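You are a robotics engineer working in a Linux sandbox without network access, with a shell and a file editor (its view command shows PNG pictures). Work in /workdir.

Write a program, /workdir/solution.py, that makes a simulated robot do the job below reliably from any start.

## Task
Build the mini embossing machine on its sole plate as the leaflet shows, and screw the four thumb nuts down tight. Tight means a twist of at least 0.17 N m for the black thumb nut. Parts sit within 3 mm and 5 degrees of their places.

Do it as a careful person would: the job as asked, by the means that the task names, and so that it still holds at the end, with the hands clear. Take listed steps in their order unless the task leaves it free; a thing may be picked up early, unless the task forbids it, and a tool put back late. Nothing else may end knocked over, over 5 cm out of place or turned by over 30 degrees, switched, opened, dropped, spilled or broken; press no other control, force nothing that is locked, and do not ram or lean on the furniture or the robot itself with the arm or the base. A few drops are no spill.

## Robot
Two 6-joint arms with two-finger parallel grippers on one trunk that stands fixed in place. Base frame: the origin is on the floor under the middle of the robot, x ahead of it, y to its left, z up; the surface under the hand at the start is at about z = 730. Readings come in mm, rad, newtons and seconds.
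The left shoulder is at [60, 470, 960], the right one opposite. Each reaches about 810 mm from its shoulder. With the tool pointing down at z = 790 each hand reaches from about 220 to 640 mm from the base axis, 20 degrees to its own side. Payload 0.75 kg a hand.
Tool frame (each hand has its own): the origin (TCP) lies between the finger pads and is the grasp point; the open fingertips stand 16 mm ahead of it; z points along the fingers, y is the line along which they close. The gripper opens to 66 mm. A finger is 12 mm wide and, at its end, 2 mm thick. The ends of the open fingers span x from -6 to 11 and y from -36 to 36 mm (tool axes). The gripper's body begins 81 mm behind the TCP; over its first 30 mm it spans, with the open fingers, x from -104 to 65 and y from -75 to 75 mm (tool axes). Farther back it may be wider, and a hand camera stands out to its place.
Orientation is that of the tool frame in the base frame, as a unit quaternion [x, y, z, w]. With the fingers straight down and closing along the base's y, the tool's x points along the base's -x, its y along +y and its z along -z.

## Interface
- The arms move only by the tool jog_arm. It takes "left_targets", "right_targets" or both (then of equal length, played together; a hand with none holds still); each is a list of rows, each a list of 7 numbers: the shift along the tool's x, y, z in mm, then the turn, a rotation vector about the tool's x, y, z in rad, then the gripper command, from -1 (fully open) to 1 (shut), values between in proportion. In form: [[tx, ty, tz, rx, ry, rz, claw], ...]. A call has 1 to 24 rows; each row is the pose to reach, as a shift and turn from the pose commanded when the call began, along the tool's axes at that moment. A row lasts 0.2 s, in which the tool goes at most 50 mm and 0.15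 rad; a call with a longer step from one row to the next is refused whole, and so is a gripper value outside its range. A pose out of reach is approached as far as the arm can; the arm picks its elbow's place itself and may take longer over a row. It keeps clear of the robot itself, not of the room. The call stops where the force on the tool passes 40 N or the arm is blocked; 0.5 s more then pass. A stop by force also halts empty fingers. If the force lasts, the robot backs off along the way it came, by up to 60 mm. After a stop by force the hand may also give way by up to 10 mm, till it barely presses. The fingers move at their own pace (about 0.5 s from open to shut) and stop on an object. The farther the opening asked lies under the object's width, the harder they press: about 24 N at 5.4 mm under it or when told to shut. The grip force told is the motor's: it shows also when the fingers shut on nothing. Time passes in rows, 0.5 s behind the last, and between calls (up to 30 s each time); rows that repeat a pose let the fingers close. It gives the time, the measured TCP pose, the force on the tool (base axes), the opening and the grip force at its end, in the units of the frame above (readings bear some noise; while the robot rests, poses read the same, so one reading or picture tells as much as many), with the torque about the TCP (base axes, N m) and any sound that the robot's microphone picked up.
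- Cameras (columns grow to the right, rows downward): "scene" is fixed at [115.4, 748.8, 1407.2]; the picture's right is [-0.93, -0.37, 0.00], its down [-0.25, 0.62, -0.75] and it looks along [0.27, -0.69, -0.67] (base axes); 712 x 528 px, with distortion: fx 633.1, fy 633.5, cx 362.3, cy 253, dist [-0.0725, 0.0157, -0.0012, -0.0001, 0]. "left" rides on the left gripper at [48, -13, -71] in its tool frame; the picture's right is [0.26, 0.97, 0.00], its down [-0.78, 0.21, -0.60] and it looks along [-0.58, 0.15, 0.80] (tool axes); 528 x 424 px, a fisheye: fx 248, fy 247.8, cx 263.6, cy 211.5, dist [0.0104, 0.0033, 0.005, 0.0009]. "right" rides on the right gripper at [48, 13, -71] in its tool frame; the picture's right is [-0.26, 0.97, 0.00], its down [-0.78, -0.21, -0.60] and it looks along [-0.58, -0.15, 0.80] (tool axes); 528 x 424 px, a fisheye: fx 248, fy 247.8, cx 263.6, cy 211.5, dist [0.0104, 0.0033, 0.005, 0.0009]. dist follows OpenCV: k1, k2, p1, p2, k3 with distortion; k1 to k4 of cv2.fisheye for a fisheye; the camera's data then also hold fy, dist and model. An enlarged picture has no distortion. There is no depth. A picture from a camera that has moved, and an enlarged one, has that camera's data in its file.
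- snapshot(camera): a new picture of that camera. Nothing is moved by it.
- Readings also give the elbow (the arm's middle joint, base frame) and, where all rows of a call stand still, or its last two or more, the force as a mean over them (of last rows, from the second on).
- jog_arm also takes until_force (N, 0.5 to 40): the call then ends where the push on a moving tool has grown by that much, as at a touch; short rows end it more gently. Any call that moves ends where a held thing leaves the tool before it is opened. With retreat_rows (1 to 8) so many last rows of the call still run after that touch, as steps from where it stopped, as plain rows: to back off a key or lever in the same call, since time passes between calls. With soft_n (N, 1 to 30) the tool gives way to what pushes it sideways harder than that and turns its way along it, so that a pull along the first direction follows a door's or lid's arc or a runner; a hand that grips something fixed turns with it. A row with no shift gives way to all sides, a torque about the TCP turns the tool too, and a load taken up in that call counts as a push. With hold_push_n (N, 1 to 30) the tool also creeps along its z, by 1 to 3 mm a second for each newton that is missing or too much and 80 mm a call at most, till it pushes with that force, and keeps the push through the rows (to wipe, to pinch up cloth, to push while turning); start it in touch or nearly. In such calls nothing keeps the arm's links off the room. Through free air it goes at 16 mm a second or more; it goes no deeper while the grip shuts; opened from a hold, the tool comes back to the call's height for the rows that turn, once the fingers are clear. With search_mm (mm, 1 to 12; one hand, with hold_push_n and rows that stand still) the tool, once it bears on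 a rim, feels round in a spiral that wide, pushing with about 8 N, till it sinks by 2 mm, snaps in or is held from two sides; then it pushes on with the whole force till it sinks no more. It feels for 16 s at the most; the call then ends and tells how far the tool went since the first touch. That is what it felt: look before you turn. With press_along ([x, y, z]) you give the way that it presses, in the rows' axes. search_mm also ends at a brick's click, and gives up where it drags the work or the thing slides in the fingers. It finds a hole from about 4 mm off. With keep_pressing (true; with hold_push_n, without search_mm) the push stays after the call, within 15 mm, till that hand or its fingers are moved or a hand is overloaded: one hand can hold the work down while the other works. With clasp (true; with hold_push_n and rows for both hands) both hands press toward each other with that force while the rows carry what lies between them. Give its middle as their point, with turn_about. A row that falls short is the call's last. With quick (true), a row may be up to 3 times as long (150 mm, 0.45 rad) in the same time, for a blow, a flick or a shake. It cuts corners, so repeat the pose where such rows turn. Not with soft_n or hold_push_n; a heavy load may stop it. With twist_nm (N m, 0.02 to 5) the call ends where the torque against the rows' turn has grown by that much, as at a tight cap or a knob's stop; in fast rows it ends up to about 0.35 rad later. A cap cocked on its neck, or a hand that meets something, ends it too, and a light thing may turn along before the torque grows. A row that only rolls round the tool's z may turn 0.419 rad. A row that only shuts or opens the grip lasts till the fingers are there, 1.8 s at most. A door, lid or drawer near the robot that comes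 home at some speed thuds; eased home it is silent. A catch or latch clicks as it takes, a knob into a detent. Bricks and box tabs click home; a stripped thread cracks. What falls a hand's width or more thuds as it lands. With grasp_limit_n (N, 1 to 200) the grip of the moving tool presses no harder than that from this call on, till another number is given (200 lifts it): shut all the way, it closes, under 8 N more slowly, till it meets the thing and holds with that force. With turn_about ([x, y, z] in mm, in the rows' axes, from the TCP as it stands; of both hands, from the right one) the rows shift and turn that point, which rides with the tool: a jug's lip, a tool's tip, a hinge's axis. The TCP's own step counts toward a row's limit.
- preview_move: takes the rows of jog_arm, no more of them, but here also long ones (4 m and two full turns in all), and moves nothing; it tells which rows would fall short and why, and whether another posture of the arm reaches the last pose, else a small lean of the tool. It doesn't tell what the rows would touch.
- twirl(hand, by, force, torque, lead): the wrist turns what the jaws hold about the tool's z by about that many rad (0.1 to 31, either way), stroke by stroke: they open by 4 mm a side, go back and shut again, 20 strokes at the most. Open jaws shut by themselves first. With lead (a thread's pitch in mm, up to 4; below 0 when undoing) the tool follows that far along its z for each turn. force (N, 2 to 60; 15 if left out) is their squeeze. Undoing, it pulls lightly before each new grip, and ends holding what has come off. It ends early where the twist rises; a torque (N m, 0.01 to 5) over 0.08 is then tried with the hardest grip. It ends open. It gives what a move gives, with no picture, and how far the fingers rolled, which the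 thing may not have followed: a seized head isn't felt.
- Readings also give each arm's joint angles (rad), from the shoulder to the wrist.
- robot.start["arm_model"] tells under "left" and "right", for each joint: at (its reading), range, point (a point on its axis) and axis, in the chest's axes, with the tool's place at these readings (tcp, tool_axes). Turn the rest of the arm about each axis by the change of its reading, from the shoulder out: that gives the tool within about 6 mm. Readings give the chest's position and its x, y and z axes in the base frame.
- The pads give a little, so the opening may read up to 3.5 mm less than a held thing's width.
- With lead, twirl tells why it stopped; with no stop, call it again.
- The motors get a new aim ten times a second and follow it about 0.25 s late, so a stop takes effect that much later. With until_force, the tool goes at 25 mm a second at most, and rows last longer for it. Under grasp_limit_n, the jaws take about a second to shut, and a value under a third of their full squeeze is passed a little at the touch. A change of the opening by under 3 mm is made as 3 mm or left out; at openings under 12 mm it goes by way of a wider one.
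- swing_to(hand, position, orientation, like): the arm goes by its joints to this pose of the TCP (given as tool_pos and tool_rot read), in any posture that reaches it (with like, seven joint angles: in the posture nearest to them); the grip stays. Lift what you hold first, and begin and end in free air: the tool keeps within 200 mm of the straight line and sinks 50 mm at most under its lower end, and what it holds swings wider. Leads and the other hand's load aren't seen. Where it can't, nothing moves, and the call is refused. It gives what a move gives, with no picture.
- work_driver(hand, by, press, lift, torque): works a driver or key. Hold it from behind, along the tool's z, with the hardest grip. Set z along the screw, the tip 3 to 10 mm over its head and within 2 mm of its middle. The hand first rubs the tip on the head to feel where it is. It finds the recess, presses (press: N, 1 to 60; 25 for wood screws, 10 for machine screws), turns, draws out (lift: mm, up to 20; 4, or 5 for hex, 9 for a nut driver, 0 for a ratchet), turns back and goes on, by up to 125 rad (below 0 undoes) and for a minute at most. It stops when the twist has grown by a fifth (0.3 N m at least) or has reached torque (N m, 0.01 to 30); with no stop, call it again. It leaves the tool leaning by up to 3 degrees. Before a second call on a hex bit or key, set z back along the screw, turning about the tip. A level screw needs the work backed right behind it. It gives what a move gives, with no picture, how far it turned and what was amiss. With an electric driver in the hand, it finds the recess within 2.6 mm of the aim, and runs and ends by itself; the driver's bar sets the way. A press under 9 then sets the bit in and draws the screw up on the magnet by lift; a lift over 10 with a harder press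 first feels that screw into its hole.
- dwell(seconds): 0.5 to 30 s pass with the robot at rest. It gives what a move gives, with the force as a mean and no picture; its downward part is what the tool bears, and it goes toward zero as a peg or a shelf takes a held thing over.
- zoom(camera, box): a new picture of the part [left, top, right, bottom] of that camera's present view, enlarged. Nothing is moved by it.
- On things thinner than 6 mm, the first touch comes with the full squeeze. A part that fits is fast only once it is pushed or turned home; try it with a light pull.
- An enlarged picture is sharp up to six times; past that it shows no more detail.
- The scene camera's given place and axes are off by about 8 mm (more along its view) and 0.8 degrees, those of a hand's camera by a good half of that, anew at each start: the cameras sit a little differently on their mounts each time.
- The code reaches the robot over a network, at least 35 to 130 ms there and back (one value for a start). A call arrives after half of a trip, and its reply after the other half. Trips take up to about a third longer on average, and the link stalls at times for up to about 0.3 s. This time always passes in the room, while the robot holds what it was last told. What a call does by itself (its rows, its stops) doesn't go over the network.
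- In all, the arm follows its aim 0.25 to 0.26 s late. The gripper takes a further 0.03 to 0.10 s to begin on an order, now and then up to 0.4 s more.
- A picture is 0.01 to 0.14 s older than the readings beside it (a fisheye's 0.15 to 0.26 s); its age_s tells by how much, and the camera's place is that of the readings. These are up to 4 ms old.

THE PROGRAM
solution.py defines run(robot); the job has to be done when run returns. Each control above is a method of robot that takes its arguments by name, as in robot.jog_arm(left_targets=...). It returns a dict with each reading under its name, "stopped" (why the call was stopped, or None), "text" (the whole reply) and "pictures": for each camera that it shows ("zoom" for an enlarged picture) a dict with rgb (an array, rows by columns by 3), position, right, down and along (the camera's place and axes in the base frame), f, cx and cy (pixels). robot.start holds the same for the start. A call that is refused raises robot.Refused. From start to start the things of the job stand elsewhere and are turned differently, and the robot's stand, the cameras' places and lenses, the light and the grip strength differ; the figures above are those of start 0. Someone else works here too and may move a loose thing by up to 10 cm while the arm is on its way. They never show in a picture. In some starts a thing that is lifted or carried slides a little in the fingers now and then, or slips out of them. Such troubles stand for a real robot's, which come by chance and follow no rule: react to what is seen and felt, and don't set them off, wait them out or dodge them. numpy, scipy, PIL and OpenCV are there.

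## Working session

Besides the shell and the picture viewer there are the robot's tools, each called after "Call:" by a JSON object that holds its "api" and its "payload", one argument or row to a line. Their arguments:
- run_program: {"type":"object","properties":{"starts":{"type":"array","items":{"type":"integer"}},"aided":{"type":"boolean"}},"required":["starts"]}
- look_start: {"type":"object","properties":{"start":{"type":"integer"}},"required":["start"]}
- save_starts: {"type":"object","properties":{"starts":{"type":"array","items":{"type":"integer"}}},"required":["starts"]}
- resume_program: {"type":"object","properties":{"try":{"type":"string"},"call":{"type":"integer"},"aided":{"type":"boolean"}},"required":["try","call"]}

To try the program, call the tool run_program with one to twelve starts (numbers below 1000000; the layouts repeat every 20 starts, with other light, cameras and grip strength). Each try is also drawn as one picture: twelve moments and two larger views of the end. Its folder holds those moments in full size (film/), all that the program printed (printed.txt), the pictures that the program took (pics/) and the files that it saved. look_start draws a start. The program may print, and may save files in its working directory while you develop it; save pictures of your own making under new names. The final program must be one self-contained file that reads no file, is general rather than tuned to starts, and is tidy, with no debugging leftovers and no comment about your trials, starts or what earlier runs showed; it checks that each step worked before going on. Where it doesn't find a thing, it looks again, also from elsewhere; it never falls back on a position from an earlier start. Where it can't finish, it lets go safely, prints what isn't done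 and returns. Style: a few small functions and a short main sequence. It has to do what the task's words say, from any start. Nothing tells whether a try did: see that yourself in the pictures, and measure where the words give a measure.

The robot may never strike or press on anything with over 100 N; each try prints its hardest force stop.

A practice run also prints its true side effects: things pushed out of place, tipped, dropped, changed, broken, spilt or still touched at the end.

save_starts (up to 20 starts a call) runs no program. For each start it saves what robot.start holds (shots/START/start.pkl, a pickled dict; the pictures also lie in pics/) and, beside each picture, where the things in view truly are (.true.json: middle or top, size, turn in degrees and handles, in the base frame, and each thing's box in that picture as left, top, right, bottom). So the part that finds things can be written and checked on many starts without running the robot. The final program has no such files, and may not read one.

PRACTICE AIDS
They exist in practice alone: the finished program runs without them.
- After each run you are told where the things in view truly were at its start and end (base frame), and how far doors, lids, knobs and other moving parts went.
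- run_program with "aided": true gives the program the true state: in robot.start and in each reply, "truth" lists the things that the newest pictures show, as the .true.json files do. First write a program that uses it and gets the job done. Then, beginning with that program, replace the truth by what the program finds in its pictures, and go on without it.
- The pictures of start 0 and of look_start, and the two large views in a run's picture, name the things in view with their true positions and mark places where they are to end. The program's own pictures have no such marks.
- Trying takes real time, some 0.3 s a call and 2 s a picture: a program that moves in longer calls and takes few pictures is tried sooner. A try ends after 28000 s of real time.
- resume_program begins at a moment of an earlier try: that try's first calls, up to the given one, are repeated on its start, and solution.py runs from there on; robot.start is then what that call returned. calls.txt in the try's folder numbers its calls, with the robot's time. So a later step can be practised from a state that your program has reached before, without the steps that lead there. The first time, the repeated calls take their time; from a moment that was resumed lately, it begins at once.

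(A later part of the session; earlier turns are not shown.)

```bash
cd /workdir && cat src/h_*.py
```

```text
# ---------------------------------------------------------------- planning

EXTRA_MOVE = 4
FIRST_TURN = 90
STROKE_OPENING = 38
PAD = TIP - 5 * Z
SKEWS = lattice((-24, -12, 0, 12, 24), (0,), (-30, -15, 0, 15, 30))
Hold = collections.namedtuple('Hold', 'tool opening place seat')


def clearance(tool, opening, points):
    """How far the hand is from the nearest of the points; below zero where it meets them."""
    local = apply(inv(tool).astype(np.float32), points)
    x, y, back = abs(local[:, 0] - TIP[0]), abs(local[:, 1]) - opening / 2, TIP[2] - local[:, 2]
    fingers = np.max([-back, x - np.minimum(4.5 + .35 * back, 29), .115 * back - y, y - np.minimum(2 + .49 * back, 28.5)], 0)
    body = local[back > 65]
    return min(fingers.min(initial=99), np.maximum(HAND_BOXES[:, :1] - body, body - HAND_BOXES[:, 1:]).max(2).min(initial=99))


@functools.cache
def usable_grasps(kind):
    """The grasps in which only the pads touch the part, their widths, and a toll for being off its middle."""
    skin, pads = kind.shape.skin.astype(np.float32), apply(kind.grasps, PAD[None])[:, 0]
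    good = np.array([clearance(grasp, min(width + 8, OPEN), skin) > 2.5 for grasp, width in zip(kind.grasps, kind.widths)])
    tolls = (norm(pads - kind.shape.middle * (kind is not CRANKED), axis=1) / 40) ** 2 + kind.tolls
    return kind.grasps[good], kind.widths[good], tolls[good]


def awkwardness(arm, ways, leeway=0):
    """What it costs an arm to take its tool through a few poses, for many such ways at once."""
    joints = arm.solve(ways)
    slack = np.minimum(joints - LIMITS[0], LIMITS[1] - joints).min((0, -1)) + .04 * leeway
    smooth = abs(np.diff(joints, axis=0)).max((0, -1)) < 1.2
    return np.where(smooth & (slack > 0), .15 / (slack.clip(0) + .05), np.inf)


class Placement:
    """A place for a part, as poses that all do, with what each grasp costs each arm in each of them.
    The ways are further poses that the part must be able to take. Obstacles are checked only on demand."""

    def __init__(self, arms, ways, grasps, obstacles, spares, toll=0, skews=np.eye(4), seats=None, leeway=0):
        self.poses, (self.grasps, self.widths, _), self.spares, self.seats = ways[0], grasps, spares, seats
        self.skews, self.leeway = np.broadcast_to(skews, self.poses.shape), leeway
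        self.obstacles = obstacles[norm(obstacles[:, :2] - self.poses[:, :2, 3].mean(0), axis=1) < 280]
        self.backdrop = max(162, self.poses[0, 0, 3] + 45)
        heights = (self.poses[:, None, 2:3] @ self.grasps @ self.skews[:, None])[:, :, 0]
        n, g = np.nonzero(heights[..., 2] < .05 + .1 * leeway)
        lowest = (heights[n, g, :3] @ hand_corners(self.widths.min()).T).min(1) + heights[n, g, 3]
        n, g = (index[lowest + leeway > ground(self.poses[:, :3, 3]).min()] for index in (n, g))
        posture = 3 * (1 + heights[n, g, 2]) + .5 * (-heights[n, g, 0]).clip(0) + np.broadcast_to(toll, len(self.poses))[n]
        tools = np.array(ways)[:, n] @ (self.grasps[g] @ self.skews[n])
        self.costs = np.full((len(arms), len(self.grasps), len(self.poses)), np.inf, np.float32)
        self.costs[:, g, n] = [awkwardness(arm, tools, leeway) + posture for arm in arms]
        self.best, self.holds = self.costs.min(2), {}

    def room(self, tool, opening):
        corners = apply(tool, hand_corners(opening))
        room = min(1 + 1.5 * (corners[:, 2] - ground(corners)).min(), (self.backdrop + .3 * corners[:, 2] - corners[:, 0]).min(), 9)
        if room + self.leeway > 1:
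            room = min(room, clearance(tool, opening, self.obstacles[self.obstacles[:, 2] > corners[:, 2].min() - 9]))
        return room + self.leeway

    def hold(self, arm, g):
        """An arm's best hold with a grasp, now with the obstacles taken into its cost."""
        while np.isfinite(self.best[arm, g]) and (g, n := self.costs[arm, g].argmin()) not in self.holds:
            tool = self.poses[n] @ self.grasps[g] @ self.skews[n]
            room, opening = max(((self.room(tool, opening), opening) for opening in np.minimum(self.widths[g] + self.spares, OPEN)),
                                key=lambda entry: entry[0])
            self.costs[:, g, n] += 8 / (room + 1) - .8 if room > 1 else np.inf
            self.holds[g, n] = Hold(tool, opening, self.poses[n], None if self.seats is None else self.seats[n])
            self.best[:, g] = self.costs[:, g].min(1)
        return self.holds.get((g, self.costs[arm, g].argmin()))


def entry_height(kind):
    """The height from which a part goes straight down to its seat."""
    return ROD_TOP + 12 + 11 * (kind.colour == 'steel')


def rise_of(part):
    """How far a part has to go straight up to be free."""
    return max(entry_height(part.kind) - part.place[2, 3], 10) if on_plate(part.middle) else 50


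def lying(arms, part, grasps, obstacles, skews=np.zeros((1, 3))):
    """Where a part lies. Fingers that come at a skew turn it as they shut."""
    poses = np.repeat(part.place @ part.kind.same, len(skews), axis=0)
    skews = np.tile(skews, (len(part.kind.same), 1))
    return Placement(arms, [poses, pose(rise_of(part) * Z) @ poses], grasps, np.vstack([obstacles, part.skin], dtype=np.float32),
                     np.array([10, 18, 30][:2 + skews.any()]), norm(skews, axis=1) / 6, pose(PAD, np.radians(skews)) @ pose(-PAD))


def seated(arms, kind, seats, grasps, obstacles, leeway=0):
    """Seats in the machine. Where the hand can't go all the way, the part may be let go a little higher."""
    lifts = np.array([lift for lift in kind.lifts if lift == kind.lifts[0] or seats[0][2, 3] + lift < ROD_TOP - 10])
    poses = combos(pose(np.outer(lifts, Z)), seats, kind.same)
    ways = [poses, pose((entry_height(kind) - poses[:, 2, 3:]) * Z) @ poses]
    if kind is NUT:
        ways += [poses @ spin(Z, -FIRST_TURN * share) for share in (.5, 1)]
    toll = np.repeat((lifts - lifts[0]) / kind.lifts[-1] * 6, len(poses) // len(lifts))
    seats = combos([np.eye(4)] * len(lifts), seats, kind.same)
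    return Placement(arms, ways, grasps, obstacles, np.array([6]), toll, seats=seats, leeway=leeway)


def stopovers(arms, kind, grasps, obstacles):
    """Free places on the mat in front of the plate, where a part can be set down and taken anew."""
    tree, spots = KDTree(obstacles[obstacles[:, 2] > 1, :2]), lattice(range(-145, -115, 7), range(-140, 141, 10), (0,))
    room, found = tree.query(spots[:, :2])[0].clip(max=60) - abs(spots[:, 1]) / 10, []
    for _ in range(2):
        spot = spots[room.argmax()]
        room[norm(spots - spot, axis=1) < 50] = -np.inf
        for rest, yaw in itertools.product(kind.rests, range(0, 360, 30)):
            poses = pose(spot, np.radians(yaw) * Z) @ rest @ kind.same
            skin = apply(poses[0], kind.shape.skin)
            if tree.query(skin[:, :2])[0].min() > 10 and not any(gap(poses, other.poses[0])[0].min() + gap(poses, other.poses[0])[1].min() < 1 for other in found):
                found.append(Placement(arms, [poses, pose(50 * Z) @ poses], grasps, obstacles, np.array([14]), 2 * (skin[:, 2].max() > 60)))
    return found


def route(start, goal, stops, tolls):
    """The cheapest way from one placement to another, by two stops at most: its cost, and its first arm, grasp and placement."""
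    places = [goal, *stops]
    for _ in range(1000):
        costs, known = np.array([place.best for place in places]) + tolls, sum(len(place.holds) for place in [start, *places])
        onward = [np.r_[0, np.full(len(stops), np.inf)]]
        for _ in range(2):
            arriving = (costs + onward[-1][:, None, None]).min(0)
            onward.append(np.r_[0, (costs[1:] + arriving).min((1, 2)) + EXTRA_MOVE])
        here, leaving, legs = start, start.best + tolls, []
        for rest in onward[::-1]:
            totals = (leaving + costs + rest[:, None, None]).reshape(len(places), -1)
            k = totals.min(1).argmin()
            options = [divmod(index, len(tolls)) for index in np.argsort(totals[k])[:25] if np.isfinite(totals[k, index])]
            if not options:
                return np.inf, None, None, None
            legs.append((totals[k].min(), *options[0], places[k]))
            for option in options:
                if places[k].hold(*option) and np.isfinite(places[k].best[option]):
                    here.hold(*option)
            here, leaving = places[k], costs[k]
            if here is goal:
                break
        if known == sum(len(place.holds) for place in [start, *places]):
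            return legs[0]
    return np.inf, None, None, None


def plan_pick(bench, part, seats):
    """The arm, hold, grasp and width with which to take a part toward a seat, and whether it goes there directly; or None."""
    kind, obstacles, grasps = part.kind, bench.obstacles(without=part), usable_grasps(part.kind)
    start, goal = lying(bench.arms, part, grasps, obstacles), seated(bench.arms, kind, seats, grasps, obstacles)
    cost, arm, g, place = route(start, goal, [], grasps[2])
    if cost > 2 * EXTRA_MOVE:
        stops = stopovers(bench.arms, kind, grasps, obstacles)
        cost, arm, g, place = route(start, goal, stops, grasps[2])
        if cost > 5 * EXTRA_MOVE and kind.tips:
            start = lying(bench.arms, part, grasps, obstacles, SKEWS)
            cost, arm, g, place = route(start, goal, stops, grasps[2])
    bench.dev = cost, place and place.hold(arm, g), place and grasps[1][g]  # DEV
    return place and (bench.arms[arm], start.hold(arm, g), grasps[0][g], grasps[1][g], place is goal)


def plan_put(bench, arm, kind, held, seats, direct):
    """The hold in which to let go of a part that the hand has in this pose: at a seat, at a stopover, or None."""
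    obstacles, index = bench.obstacles(), bench.arms.index(arm)
    grasps = inv(held)[None], np.array([arm.width + .5]), np.array([5.])
    goal = seated(bench.arms, kind, seats, grasps, obstacles, leeway=1)
    hold = goal.hold(index, 0)
    if goal.best[index, 0] < (4 if direct else 1) * EXTRA_MOVE:
        return hold
    grasps = tuple(map(np.concatenate, zip(grasps, usable_grasps(kind))))
    hand = types.SimpleNamespace(best=np.full((2, len(grasps[0])), np.inf), holds={}, hold=lambda *_: None)
    hand.best[index, 0] = 0
    place = route(hand, seated(bench.arms, kind, seats, grasps, obstacles), stopovers(bench.arms, kind, grasps, obstacles), grasps[2])[3]
    return place and place.hold(index, 0)


def way_in(arm, hold, obstacles):
    """The clearest way into a hold: a pose over it where the hand can open wide, and the pose straight below that
    from which the hand goes along its fingers."""
    def merit(back):
        near = hold.tool @ pose(-back * Z)
        way = np.vstack([line(hold.tool, near)[::3], pose(np.outer(range(0, 100, 8), Z)) @ near])
        return arm.slack(way[:-6]).min() > 0, min(3, *(clearance(tool, hold.opening, obstacles) for tool in way))
    obstacles = obstacles[norm(obstacles[:, :2] - hold.tool[:2, 3], axis=1) < 280]
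    near = hold.tool @ pose(-max((10, 20, 0, 35, 50), key=merit) * Z)
    above = pose(np.outer(range(40, 160, 10), Z)) @ near
    return next((tool for tool in above if clearance(tool, OPEN, obstacles) > 8), above[-1]), near


def plan_stroke(bench, seat):
    """The arm that turns a nut farthest in one stroke, with little lean, and its poses along that stroke."""
    grasps, widths, tolls = (values[usable_grasps(NUT)[1] > 20] for values in usable_grasps(NUT))
    obstacles = bench.obstacles()
    obstacles = obstacles[(obstacles[:, 2] > 99) & (norm(obstacles[:, :2] - seat[:2, 3], axis=1) > 14)]
    turns, options = seat @ spin(Z, -np.arange(0, 360, 5)), []
    for grasp, toll in zip(grasps[grasps[:, 2, 2] < -.55], tolls[grasps[:, 2, 2] < -.55]):
        tools = turns @ grasp
        for arm in bench.arms:
            good = np.isfinite(awkwardness(arm, np.array([tools, np.roll(tools, -1, 0), pose(30 * Z) @ tools]))) & (arm.slack(tools) > .04)
            good[good] = [clearance(tool, STROKE_OPENING, obstacles) > 3 for tool in tools[good]]
            runs = np.array([np.r_[np.roll(good, -first)[:42], False].argmin() for first in range(72)])
            first = np.where(runs == runs.max(), np.roll(arm.slack(tools), -runs.max() // 2), -9).argmax()
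            options.append((runs.max() * (1 - .1 * toll) * (-grasp[2, 2]) ** .7, arm, np.roll(tools, -first, 0)[:runs.max()]))
    merit, arm, tools = max(options, key=lambda option: option[0])
    if merit < 4:
        raise Trouble('no arm can turn the nut')
    return arm, tools
```

```bash
cd /workdir && cat src/i_*.py src/j_*.py; cat devrun.py dev.py
```

```text
# ---------------------------------------------------------------- moving parts

NEAR_REACHES = 20, 14, 10, 7, 5, 3, 3
NUT_TWIST = .22


def span(kind):
    """How many mm a close picture of a part should take in."""
    return 1.15 * norm(np.ptp(kind.shape.corners, axis=0)) + 25


def nearest(kind, place, like):
    """Of the poses that look the same as a place, the one nearest to another."""
    places = place @ kind.same
    return places[gap(like, places)[1].argmin()]


def confirm(bench, arm, part, place):
    """Looks closely at a part that is believed to be at a place. Gives its true pose, if that is about right."""
    arm.look()
    match = identify(bench.close_up(arm, part.middle, span(part.kind) + 20), part.kind, part.middle, [place])
    seen = Part(part.kind, nearest(part.kind, match.place, place))
    bench.forget(part)
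    if match.share > LIKELY and norm(seen.middle - part.middle) < 6 and gap(seen.place, place)[1] < 10:
        return seen.place
    if match.share > SURE:
        bench.sightings.append(seen)
    raise Trouble(f'the {part.kind.name} is not where it was seen')


def withdraw(bench, arm, opening, part):
    """Lets go of a part and takes the hand away."""
    arm.load = np.zeros((0, 3))
    arm.grip(opening)
    above, near = way_in(arm, Hold(arm.tool, opening, None, None), np.vstack([bench.obstacles(), part.skin], dtype=np.float32))
    arm.follow(arm.solve(np.vstack([line(arm.tool, near), line(near, above)])), pace=12)
    arm.grip(OPEN)


def lower(arm, tool):
    """Goes straight down to a pose in short stages, with a wiggle where it sticks. False if it stays stuck."""
    for height in np.arange(0, max(arm.tool[2, 3] - tool[2, 3] - 5, 1), 18)[::-1]:
        stage = pose(height * Z) @ tool
        arm.move(stage, pace=7)
        if not arm.stopped and arm.tool[2, 3] - stage[2, 3] > 4.5:
            arm.follow(arm.solve(pose(np.insert(np.vstack([ring(2.5, 8), [0, 0]]), 2, 0, axis=1)) @ stage), pace=3)
        if arm.stopped or arm.tool[2, 3] - stage[2, 3] > 4.5:
            return False
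    return arm.settle(tool, within=1, tries=1)


class Carry:
    """A part in a hand, from its picking up on."""

    def __init__(self, bench, part, seats):
        self.bench, self.kind = bench, part.kind
        plan = plan_pick(bench, part, seats)
        if plan is None:
            bench.forget(part)
            raise Trouble(f'no grasp takes the {part.kind.name} to its seat')
        self.arm, hold, grasp, self.width, self.direct = plan
        above, near = way_in(self.arm, hold, bench.obstacles())
        bench.use(self.arm).travel(above)
        shift = confirm(bench, self.arm, part, hold.place) @ inv(hold.place)
        self.origin = Hold(shift @ hold.tool, hold.opening, shift @ hold.place, None)
        self.seize(shift @ near, grasp)

    def seize(self, near, grasp):
        arm, (tool, opening, place, _) = self.arm, self.origin
        part, arm.opening = Part(self.kind, place), opening
        if arm.move(pose(15 * Z) @ near, pace=20) and arm.settle(pose(15 * Z) @ near, within=1.2, tries=2) and arm.follow(
                arm.solve(np.vstack([line(arm.tool, near), line(near, tool)])), pace=7) and arm.settle(tool, within=1.2, tries=3):
            arm.grip(0)
        if arm.opening or abs(arm.width - self.width) > 3.5:
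            withdraw(self.bench, arm, opening, part)
            raise Trouble(f'the fingers missed the {self.kind.name}')
        as_it_lay = inv(arm.tool) @ place
        squared = pose((apply(as_it_lay @ grasp, PAD) - PAD) * [1, 0, 1]) @ inv(grasp)
        arm.load = apply(squared, self.kind.shape.corners)
        arm.move(pose(rise_of(part) * Z) @ tool, pace=12)
        self.measure([squared, as_it_lay])

    def check(self):
        if self.arm.width < self.width - 4:
            self.arm.load, self.bench.lost_at = np.zeros((0, 3)), self.arm.tool[:2, 3]
            self.arm.grip(OPEN)
            raise Trouble(f'the {self.kind.name} slipped out of the fingers')

    def measure(self, guesses):
        """Finds how the part sits between the fingers."""
        self.check()
        arm, shape = self.arm, self.kind.shape
        picture = arm.zoom(apply(arm.tool @ guesses[0], shape.middle), span(self.kind))
        spread = np.kron(np.eye(2), arm.tool[:3, :3]) * [4, .7, 4, .03, .15, .03]
        slips = combos(pose([0 * Z, 6 * Z]), pose(PAD), spin(Y, np.array([0, -14, 14])), pose(-PAD), guesses)
        match = best_of(fit(picture, shape, arm.tool @ guess, spread, NEAR_REACHES) for guess in slips)
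        self.held = inv(arm.tool) @ match.place
        arm.load = apply(self.held, shape.corners)

    def bring_over(self, seats):
        """Carries the part to over a seat or a stopover. Gives the hold in which to let go."""
        for _ in range(4):
            hold = plan_put(self.bench, self.arm, self.kind, self.held, seats, self.direct)
            if hold is None:
                raise Trouble(f'the {self.kind.name} is not held in a way that gets it to its seat')
            planned, self.direct = self.held, hold.seat is not None
            self.arm.travel(pose(rise_of(Part(self.kind, hold.place)) * Z) @ hold.tool)
            self.arm.look()
            self.measure([planned])
            distance, angle = gap(planned, self.held)
            if distance < 2.5 and angle < 4:
                return hold._replace(tool=hold.place @ inv(self.held))
        raise Trouble(f'the {self.kind.name} keeps moving in the fingers')

    def set_down(self, seats):
        """Brings the part down at a seat or a stopover, and gives that hold."""
        for _ in range(4):
            hold = self.bring_over(seats)
            threaded = hold.seat is not None and self.kind in (TEAL, CREAM, ORANGE, HOOD, NUT)
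            mouth = pose((ROD_TOP + 4 - hold.place[2, 3] if threaded else 13) * Z) @ hold.tool
            self.arm.move(pose(3 * Z) @ mouth, pace=15)
            self.arm.settle(mouth, within=.7 if hold.seat is not None else 2)
            if lower(self.arm, hold.tool):
                return hold
            self.check()
            self.arm.move(pose(rise_of(Part(self.kind, hold.place)) * Z) @ hold.tool, pace=12)
            self.measure([self.held])
        raise Trouble(f'the {self.kind.name} does not go down')

    def put_back(self):
        tool, opening, place, _ = self.origin
        part = Part(self.kind, place)
        self.arm.travel(pose(rise_of(part) * Z) @ tool)
        lower(self.arm, tool)
        withdraw(self.bench, self.arm, opening, part)
        self.bench.sightings.append(part)


def inspect(bench, arm, kind, place):
    """The best match for a part that was let go at or over a place in the machine, from nearby or else from above."""
    middle, matches = apply(place, kind.shape.middle), []
    for again in (False, True):
        if again:
            arm.view(middle, 200, unlike=[arm.joints])
        arm.look()
        picture = bench.close_up(arm, middle, span(kind) + 20)
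        heights = [height for height in (0, 4, 8, 16, 24, 32, 44, 56, 70) if place[2, 3] + height < ROD_TOP + 5]
        matches.append(best_of(fit(picture, kind.shape, pose(height * Z) @ place, FREE / 2, NEAR_REACHES[1:]) for height in heights))
        if matches[-1].share > LIKELY and is_seated(kind, matches[-1].place, place):
            return matches[-1]
    return best_of(matches)


def is_seated(kind, place, seat):
    offset = apply(place, kind.shape.middle) - apply(seat, kind.shape.middle)
    if kind is NUT:
        return norm(offset[:2]) < 3 and offset[2] < 10 and place[2, 2] > .97
    axes = [1] if kind.colour == 'steel' else [0, 1, 2]
    return norm(offset) < 2.5 and (abs((place[:3, :3] * seat[:3, :3]).sum(0)[axes]) > np.cos(np.radians(4))).all()


def screw_down(bench, seat, height):
    """Turns a nut that stands so high over its seat, stroke by stroke, till it resists in two strokes running."""
    arm, stroke = plan_stroke(bench, seat)
    middle = reached = len(stroke) // 2
    hold = Hold(pose(height * Z) @ stroke[middle], STROKE_OPENING, None, None)
    above, near = way_in(arm, hold, bench.obstacles())
    bench.use(arm).travel(above)
    arm.look()
    arm.opening = STROKE_OPENING
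    arm.follow(arm.solve(np.vstack([line(arm.tool, near), line(near, hold.tool)])), pace=10)
    turned, stops = 0, 0
    while turned < 360 * (height + 2.5) and stops < 2:
        tools = pose(max(height - turned / 360, 0) * Z) @ stroke
        arm.opening = STROKE_OPENING
        arm.follow(arm.solve(tools[reached::-1]))
        arm.settle(tools[0], within=2, tries=2)
        arm.opening = 0
        arm.follow(arm.solve(tools), twist_nm=NUT_TWIST)
        reached = gap(arm.tool, tools)[1].argmin()
        turned, stops = turned + 5 * max(reached, 4), (stops + 1) * ('torque' in (arm.stopped or ''))
        if abs(arm.width - 23) > 3:
            break
    arm.opening = STROKE_OPENING
    arm.follow(arm.solve(tools[np.linspace(reached, middle, 22).astype(int)]))
    withdraw(bench, arm, STROKE_OPENING, Part(NUT, seat))
    return arm, stops == 2


def move_part(bench, kind, seats):
    """One move of the outermost loose part of a kind: into a seat, or to a stopover on its way there."""
    carry = Carry(bench, max(bench.find(kind), key=lambda part: (part.share > SURE, part.stopping, abs(part.middle[1]))), seats)
    arm = carry.arm
    try:
        hold = carry.set_down(seats)
    except Trouble:
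        carry.check()
        carry.put_back()
        raise
    if kind is NUT and hold.seat is not None:
        arm.follow(arm.solve(pose(-Z) @ hold.place @ spin(Z, -np.arange(0, FIRST_TURN + 1, 5)) @ inv(carry.held)))
    part = Part(kind, hold.place)
    withdraw(bench, arm, hold.opening, part)
    if hold.seat is None:
        part.stopping = True
        bench.sightings.append(part)
        return
    match = inspect(bench, arm, kind, hold.seat)
    if match.share > LIKELY and is_seated(kind, match.place, hold.seat):
        bench.built.append(Part(kind, hold.seat))
        if kind is NUT:
            tighten(bench, hold.seat)
        return
    bench.lost_at = part.middle[:2]
    if match.share > LIKELY:
        bench.sightings.append(Part(kind, match.place))
    raise Trouble(f'the {kind.name} does not sit in its place')


def tighten(bench, seat):
    height = 5.7
    for _ in range(3):
        arm, resists = screw_down(bench, seat, height)
        match = inspect(bench, arm, NUT, seat)
        height = np.clip(match.place[2, 3] - seat[2, 3] - 1, 0, height) * (match.share > LIKELY)
        if resists and height < 1.5:
            return
    print('A thumb nut may not be tight.')


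def build_in(bench, kind, seats):
    """Brings all parts of a kind to their seats."""
    for _ in range(8 * len(seats) + 1):
        free = [seat for seat in seats if all(norm(apply(seat, kind.shape.middle) - part.middle) > 3 for part in bench.built)]
        if not free:
            return
        try:
            move_part(bench, kind, free)
        except Trouble as trouble:
            print(f'Trying again: {trouble}.')
    raise Trouble(f'the {kind.name} could not be built in')


def run(robot):
    bench = Bench(robot)
    try:
        bench.survey()
        for kind, seats in LEAFLET:
            build_in(bench, kind, seats)
    except (Trouble, robot.Refused) as trouble:
        left = [kind.name for kind, _ in LEAFLET if sum(part.kind is kind for part in bench.built) < kind.count]
        print(f'Stopped: {trouble}. Not built in: {", ".join(left)}.')
    for arm in bench.arms:
        arm.park()
"""helpers for dev solutions"""
import sys,os,time,traceback
import dev,machine as m,numpy as np
from machine import *
from explib import start_no
NAME={'teal bearing block':TEAL,'cream bearing block':CREAM,'orange bearing block':ORANGE,'plain steel roller':PLAIN,'roller with crank':CRANKED,'cream feed bed':BED,'teal machine hood':HOOD,'black thumb nut':NUT}
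def guarded(f,seconds=1500):
    def run(robot):
        robot=dev.hook(m,robot,seconds); t0=time.time(); dev.LOGF=open('log.txt','w',buffering=1); dev.ROBOT=robot
        try: f(robot)
        except BaseException as e:
            dev.LOGF.write(traceback.format_exc()); print('EXC',repr(e)[:150])
        finally:
            dev.save(); print('real',round(time.time()-t0),'cpu',round(time.process_time()))
    return run
def compare(b,n):
    out=[]; tr=[t for t in dev.things(n) if t['name'] in NAME]
    for p in b.loose:
        c=[t for t in tr if NAME[t['name']] is p.kind]; tilt=np.degrees(np.arccos(p.place[2,2].clip(-1,1)))
        if not c: continue
        t=min(c,key=lambda t:norm(t['at']-p.middle)); d=norm(t['at']-p.middle)
        if d>4 or p.share<.68 or min(abs(tilt-t['tilt']),abs(180-tilt-t['tilt']) if p.kind in(CREAM,) else 99)>7 and p.kind is not PLAIN: out.append(f'{p.kind.name[:6]} {p.share:.2f} d{d:.0f} tilt {tilt:.0f}/{t["tilt"]}')
    return len(b.loose),out

def note(*a):
    dev.LOGF.write(f'[{dev.ROBOT.n} t={dev.ROBOT.t:.0f}] '+' '.join(str(x) for x in a)+'\n')
def v6(T): v=vector(T); return np.r_[v[:3],np.degrees(v[3:])].round(1)
def lean(T): return round(float(np.degrees(np.arccos(-T[2,2].clip(-1,1)))))
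def instrument():
    import builtins
    def wrap(o,name,after=None,before=None):
        f=getattr(o,name)
        def g(*a,**k):
            if before: before(*a,**k)
            r=f(*a,**k)
            if after: after(r,*a,**k)
            return r
        setattr(o,name,g)
    def jog(r,arm,rows,**k):
        dev.ROBOT.grip=dev.ROBOT.last[arm.side+'_grasp_force']; t=dev.ROBOT.last.get('text',''); snd=[l for l in t.split('\n') if any(w in l.lower() for w in('sound','heard','thud','crack','click','short'))]
        note('   jog',arm.side[0],len(rows),'tip',apply(arm.tool,PAD).round(1),'lean',lean(arm.tool),'w',arm.width,'F',arm.force,'M',arm.moment,arm.stopped or '',*snd)
    wrap(m.Arm,'jog',jog)
    def fol(r,arm,path,pace=40,**k): dev.CTRL.append((dev.ROBOT.n,arm.side,bool(r),pace,arm.opening,*arm.before,path[-1].copy(),arm.joints.copy(),arm.play.copy(),len(path)))
    wrap(m.Arm,'follow',fol,lambda arm,*a,**k:setattr(arm,'before',(arm.joints.copy(),arm.play.copy())))
    def fit(r,p,shape,start,*a,**k):
        for e in dev.PICS[-3:]:
            if e['ref']() is p and r.evidence>e.get('evidence',-1e9): e.update(evidence=r.evidence,share=r.share,place=r.place,kind=[k for k in KINDS if k.shape is shape][:1])
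    wrap(m,'fit',fit)
    wrap(m,'plan_pick',lambda r,b,part,seats: note('PICK',part.kind.name,part.middle.round(),f'share {part.share:.2f} tilt',lean(-part.place),r and (r[0].side,'lean',lean(r[1].tool),'w',float(r[3]),'open',float(r[1].opening),'cost',round(float(b.dev[0]),1),'seat' if b.dev[1].seat is not None else 'stop')),lambda *a:dev.TAG.__setitem__(0,'confirm'))
    wrap(m,'plan_put',lambda r,*a: note('PUT',r and (r.place[:3,3].round(),'lean',lean(r.tool),'seat' if r.seat is not None else 'stop')))
    wrap(m,'confirm',lambda r,b,arm,part,place: note(' confirm',v6(inv(place)@r),f"share {dev.PICS[-1]['share']:.2f}"))
    wrap(m.Carry,'measure',lambda r,c,g: note(' held',v6(inv(g[0])@c.held),f"share {dev.PICS[-1].get('share',0):.2f}"),lambda *a:dev.TAG.__setitem__(0,'held'))
    wrap(m,'inspect',lambda r,b,arm,kind,place: note(' inspect',v6(inv(place)@r.place),f'share {r.share:.2f}'),lambda *a:dev.TAG.__setitem__(0,'inspect'))
    wrap(m,'lower',lambda r,arm,tool: note(' lower',r,(arm.tool[:3,3]-tool[:3,3]).round(1)))
    wrap(m,'screw_down',lambda r,*a: note(' screwed',r[1:]))
    wrap(m,'plan_stroke',lambda r,*a: note('STROKE',r[0].side,5*len(r[1])-5,'lean',lean(r[1][0])))
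    wrap(m.Bench,'scan',None,lambda b,spot,*a,**k:(dev.TAG.__setitem__(0,'scan'),note('scan',np.round(spot),*[x.name for x in (a[0] if a else [])])))
    def mark(b,*a):
        pr=builtins.print; builtins.print=note
        try: dev.checkpoint(dev.ROBOT,'',b); dev.save()
        finally: builtins.print=pr
    wrap(m,'move_part',None,mark)
    wrap(m.Bench,'survey',lambda r,b: note('SURVEY',*compare(b,start_no())))
    def say(*a): note('SAY',*a); print(*a)
    m.print=say
def probe(bench,seat):
    arm,stroke=m.plan_stroke(bench,seat); k0=max(len(stroke)//2-6,0)
    hold=Hold(stroke[k0],STROKE_OPENING,None,None); above,near=way_in(arm,hold,bench.obstacles())
    bench.use(arm).travel(above); arm.look(); arm.opening=STROKE_OPENING
    arm.follow(arm.solve(np.vstack([line(arm.tool,near),line(near,hold.tool)])),pace=10); arm.settle(hold.tool,within=1.2); arm.grip(0)
    from explib import true_plate
    out=[]
    for k in range(k0,min(k0+13,len(stroke))):
        arm.follow(arm.solve(stroke[k:k+1])); mz=arm.moment[2]
        arm.snapshot(); t=[t for t in dev.ROBOT.last.get('truth',[]) if 'nut' in t['name'] and norm(np.array(t['centre'][:2])-true_plate()[:2]-seat[:2,3])<8]
        out.append(f"{mz:.2f}/{t[0]['yaw'] if t else 0:.0f}")
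    note('PROBE',seat[:2,3],'lean',lean(arm.tool),'grip',dev.ROBOT.grip,*out)
    withdraw(bench,arm,STROKE_OPENING,Part(NUT,seat))
def full(resume=None,seconds=4500,upto=None,probing=False):
    def f(robot):
        instrument()
        if probing:
            tg=m.tighten
            def tighten(b,seat): tg(b,seat); probe(b,seat)
            m.tighten=tighten
        if upto: m.LEAFLET=m.LEAFLET[:upto]
        if resume:
            b=dev.restore(robot,*(resume[start_no()] if isinstance(resume,dict) else resume))
            for a in b.arms: a.update(robot.start) if a.side+'_tool_pos' in robot.start else None
            b.survey=lambda:None; cls=m.Bench; m.Bench=lambda r:b; b.__class__=cls
            del b.survey; cls.survey=lambda s:None
        m.run(robot); print('sim',round(robot.t))
    return guarded(f,seconds)
import numpy as np,pickle
np.set_printoptions(precision=2,suppress=True,linewidth=200)
import glob
def source(): return ''.join(open(f).read() for f in sorted(glob.glob('/workdir/src/*.py')))
def load():
    import types,sys
    open('/workdir/machine.py','w').write(source()); sys.modules.pop('machine',None)
    import machine; return machine
class Fake:
    def __init__(s,n): s.start=pickle.load(open(f'/workdir/shots/{n}/start.pkl','rb'))


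import json,cv2,os,time,signal,traceback
class Proxy:
    """counts calls, so that logged pictures can be matched with pics/NNN_*.png"""
    def __init__(s,robot): s.r=robot; s.start=robot.start; s.Refused=robot.Refused; s.n=0; s.t=0; s.last=robot.start
    def __getattr__(s,name):
        def f(**kw):
            s.n+=1; out=getattr(s.r,name)(**kw); s.t=out.get('time_s',s.t); s.last=out; return out
        return f
PICS=[]; TAG=['']; CTRL=[]
def hook(m,robot,seconds):
    def stop(*a): raise SystemExit('watchdog')
    signal.signal(signal.SIGALRM,stop); signal.alarm(seconds)
    P=Proxy(robot)
    for name in ('snapshot','zoom'):
        def wrap(f,name=name):
            def g(arm,*a,**k):
                p=f(arm,*a,**k); p.n=P.n; p.file=f'{P.n:03d}_{"zoom" if name=="zoom" else arm.side}'
                PICS.append(dict(file=p.file,side=arm.side,tag=TAG[0],camera=p.camera,opening=arm.width,tool=arm.tool,joints=arm.joints,ref=__import__('weakref').ref(p))); return p
            return g
        setattr(m.Arm,name,wrap(getattr(m.Arm,name)))
    look=m.Arm.look
    def look2(arm):
        p=look(arm); PICS[-1].update(camera=p.camera,tool=arm.tool); return p
    m.Arm.look=look2
    return P
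def save(**extra): pickle.dump(dict(pics=[{k:v for k,v in p.items() if k!='ref'} for p in PICS],ctrl=CTRL,**extra),open('log.pkl','wb'))
def log(run):
    L=pickle.load(open(f'/workdir/runs/{run}/log.pkl','rb'))
    files=sorted([f[:-5] for f in glob.glob(f'/workdir/runs/{run}/pics/*.json') if '/000_' not in f and '.true' not in f],key=lambda f:int(f.split('/')[-1].split('_')[0]))
    assert len(files)>=len(L['pics']),(len(files),len(L['pics']))
    for e,f in zip(L['pics'],files[len(files)-len(L['pics']):]): e['path']=f; e['run']=run
    return L
def picture(m,e):
    f=e['path']; d=json.load(open(f+'.json')); d['rgb']=cv2.imread(f+'.png')[:,:,::-1].copy()
    p=m.Picture(d,e['camera']); p.entry=e; p.blockers=[(sh,e['tool']@m.pose(sg*e['opening']/2*m.Y)) for sg,sh in m.FINGERS.items()]; return p
def checkpoint(robot,name,state):
    import copyreg
    class P(pickle.Pickler):
        def persistent_id(s,o): return 'robot' if isinstance(o,Proxy) else None
    with open(f'state_{robot.n}.pkl','wb') as f: P(f).dump(state)
    print(f'[checkpoint {name}: call {robot.n}, t={robot.t:.0f}]')
def restore(robot,run,call):
    class U(pickle.Unpickler):
        def persistent_load(s,i): return robot
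    robot.n=call
    return U(open(f'/workdir/runs/{run}/state_{call}.pkl','rb')).load()
def things(n):
    from explib import true_plate
    out=[]
    for f in glob.glob(f'/workdir/shots/{n%20}/pics/*.true.json'):
        for t in json.load(open(f))['things']:
            if not any(o['name']==t['name'] and o['centre']==t['centre'] for o in out): out.append(t)
    for t in out: t['at']=np.array(t['centre'])-true_plate(n)
    return out
def draw(m,p,items,k=1,im=None,col=(0,0,255)):
    if im is None: im=cv2.resize(p.rgb[:,:,::-1],None,fx=k,fy=k,interpolation=cv2.INTER_CUBIC)
    for sh,T in items:
        i=sh.edges(m.apply(np.linalg.inv(T),p.camera[:3,3]))
        a,b=[(p.project(m.apply(T,sh.middles[i]+sg*sh.steps[i]*.3))+.5)*k-.5 for sg in(-1,1)]
        for u,v in zip(a,b):
            if np.abs(u).max()<5000 and np.abs(v).max()<5000: cv2.line(im,tuple((u*16).astype(int)),tuple((v*16).astype(int)),col,1,cv2.LINE_AA,4)
    return im
if __name__=='__main__': load()
```

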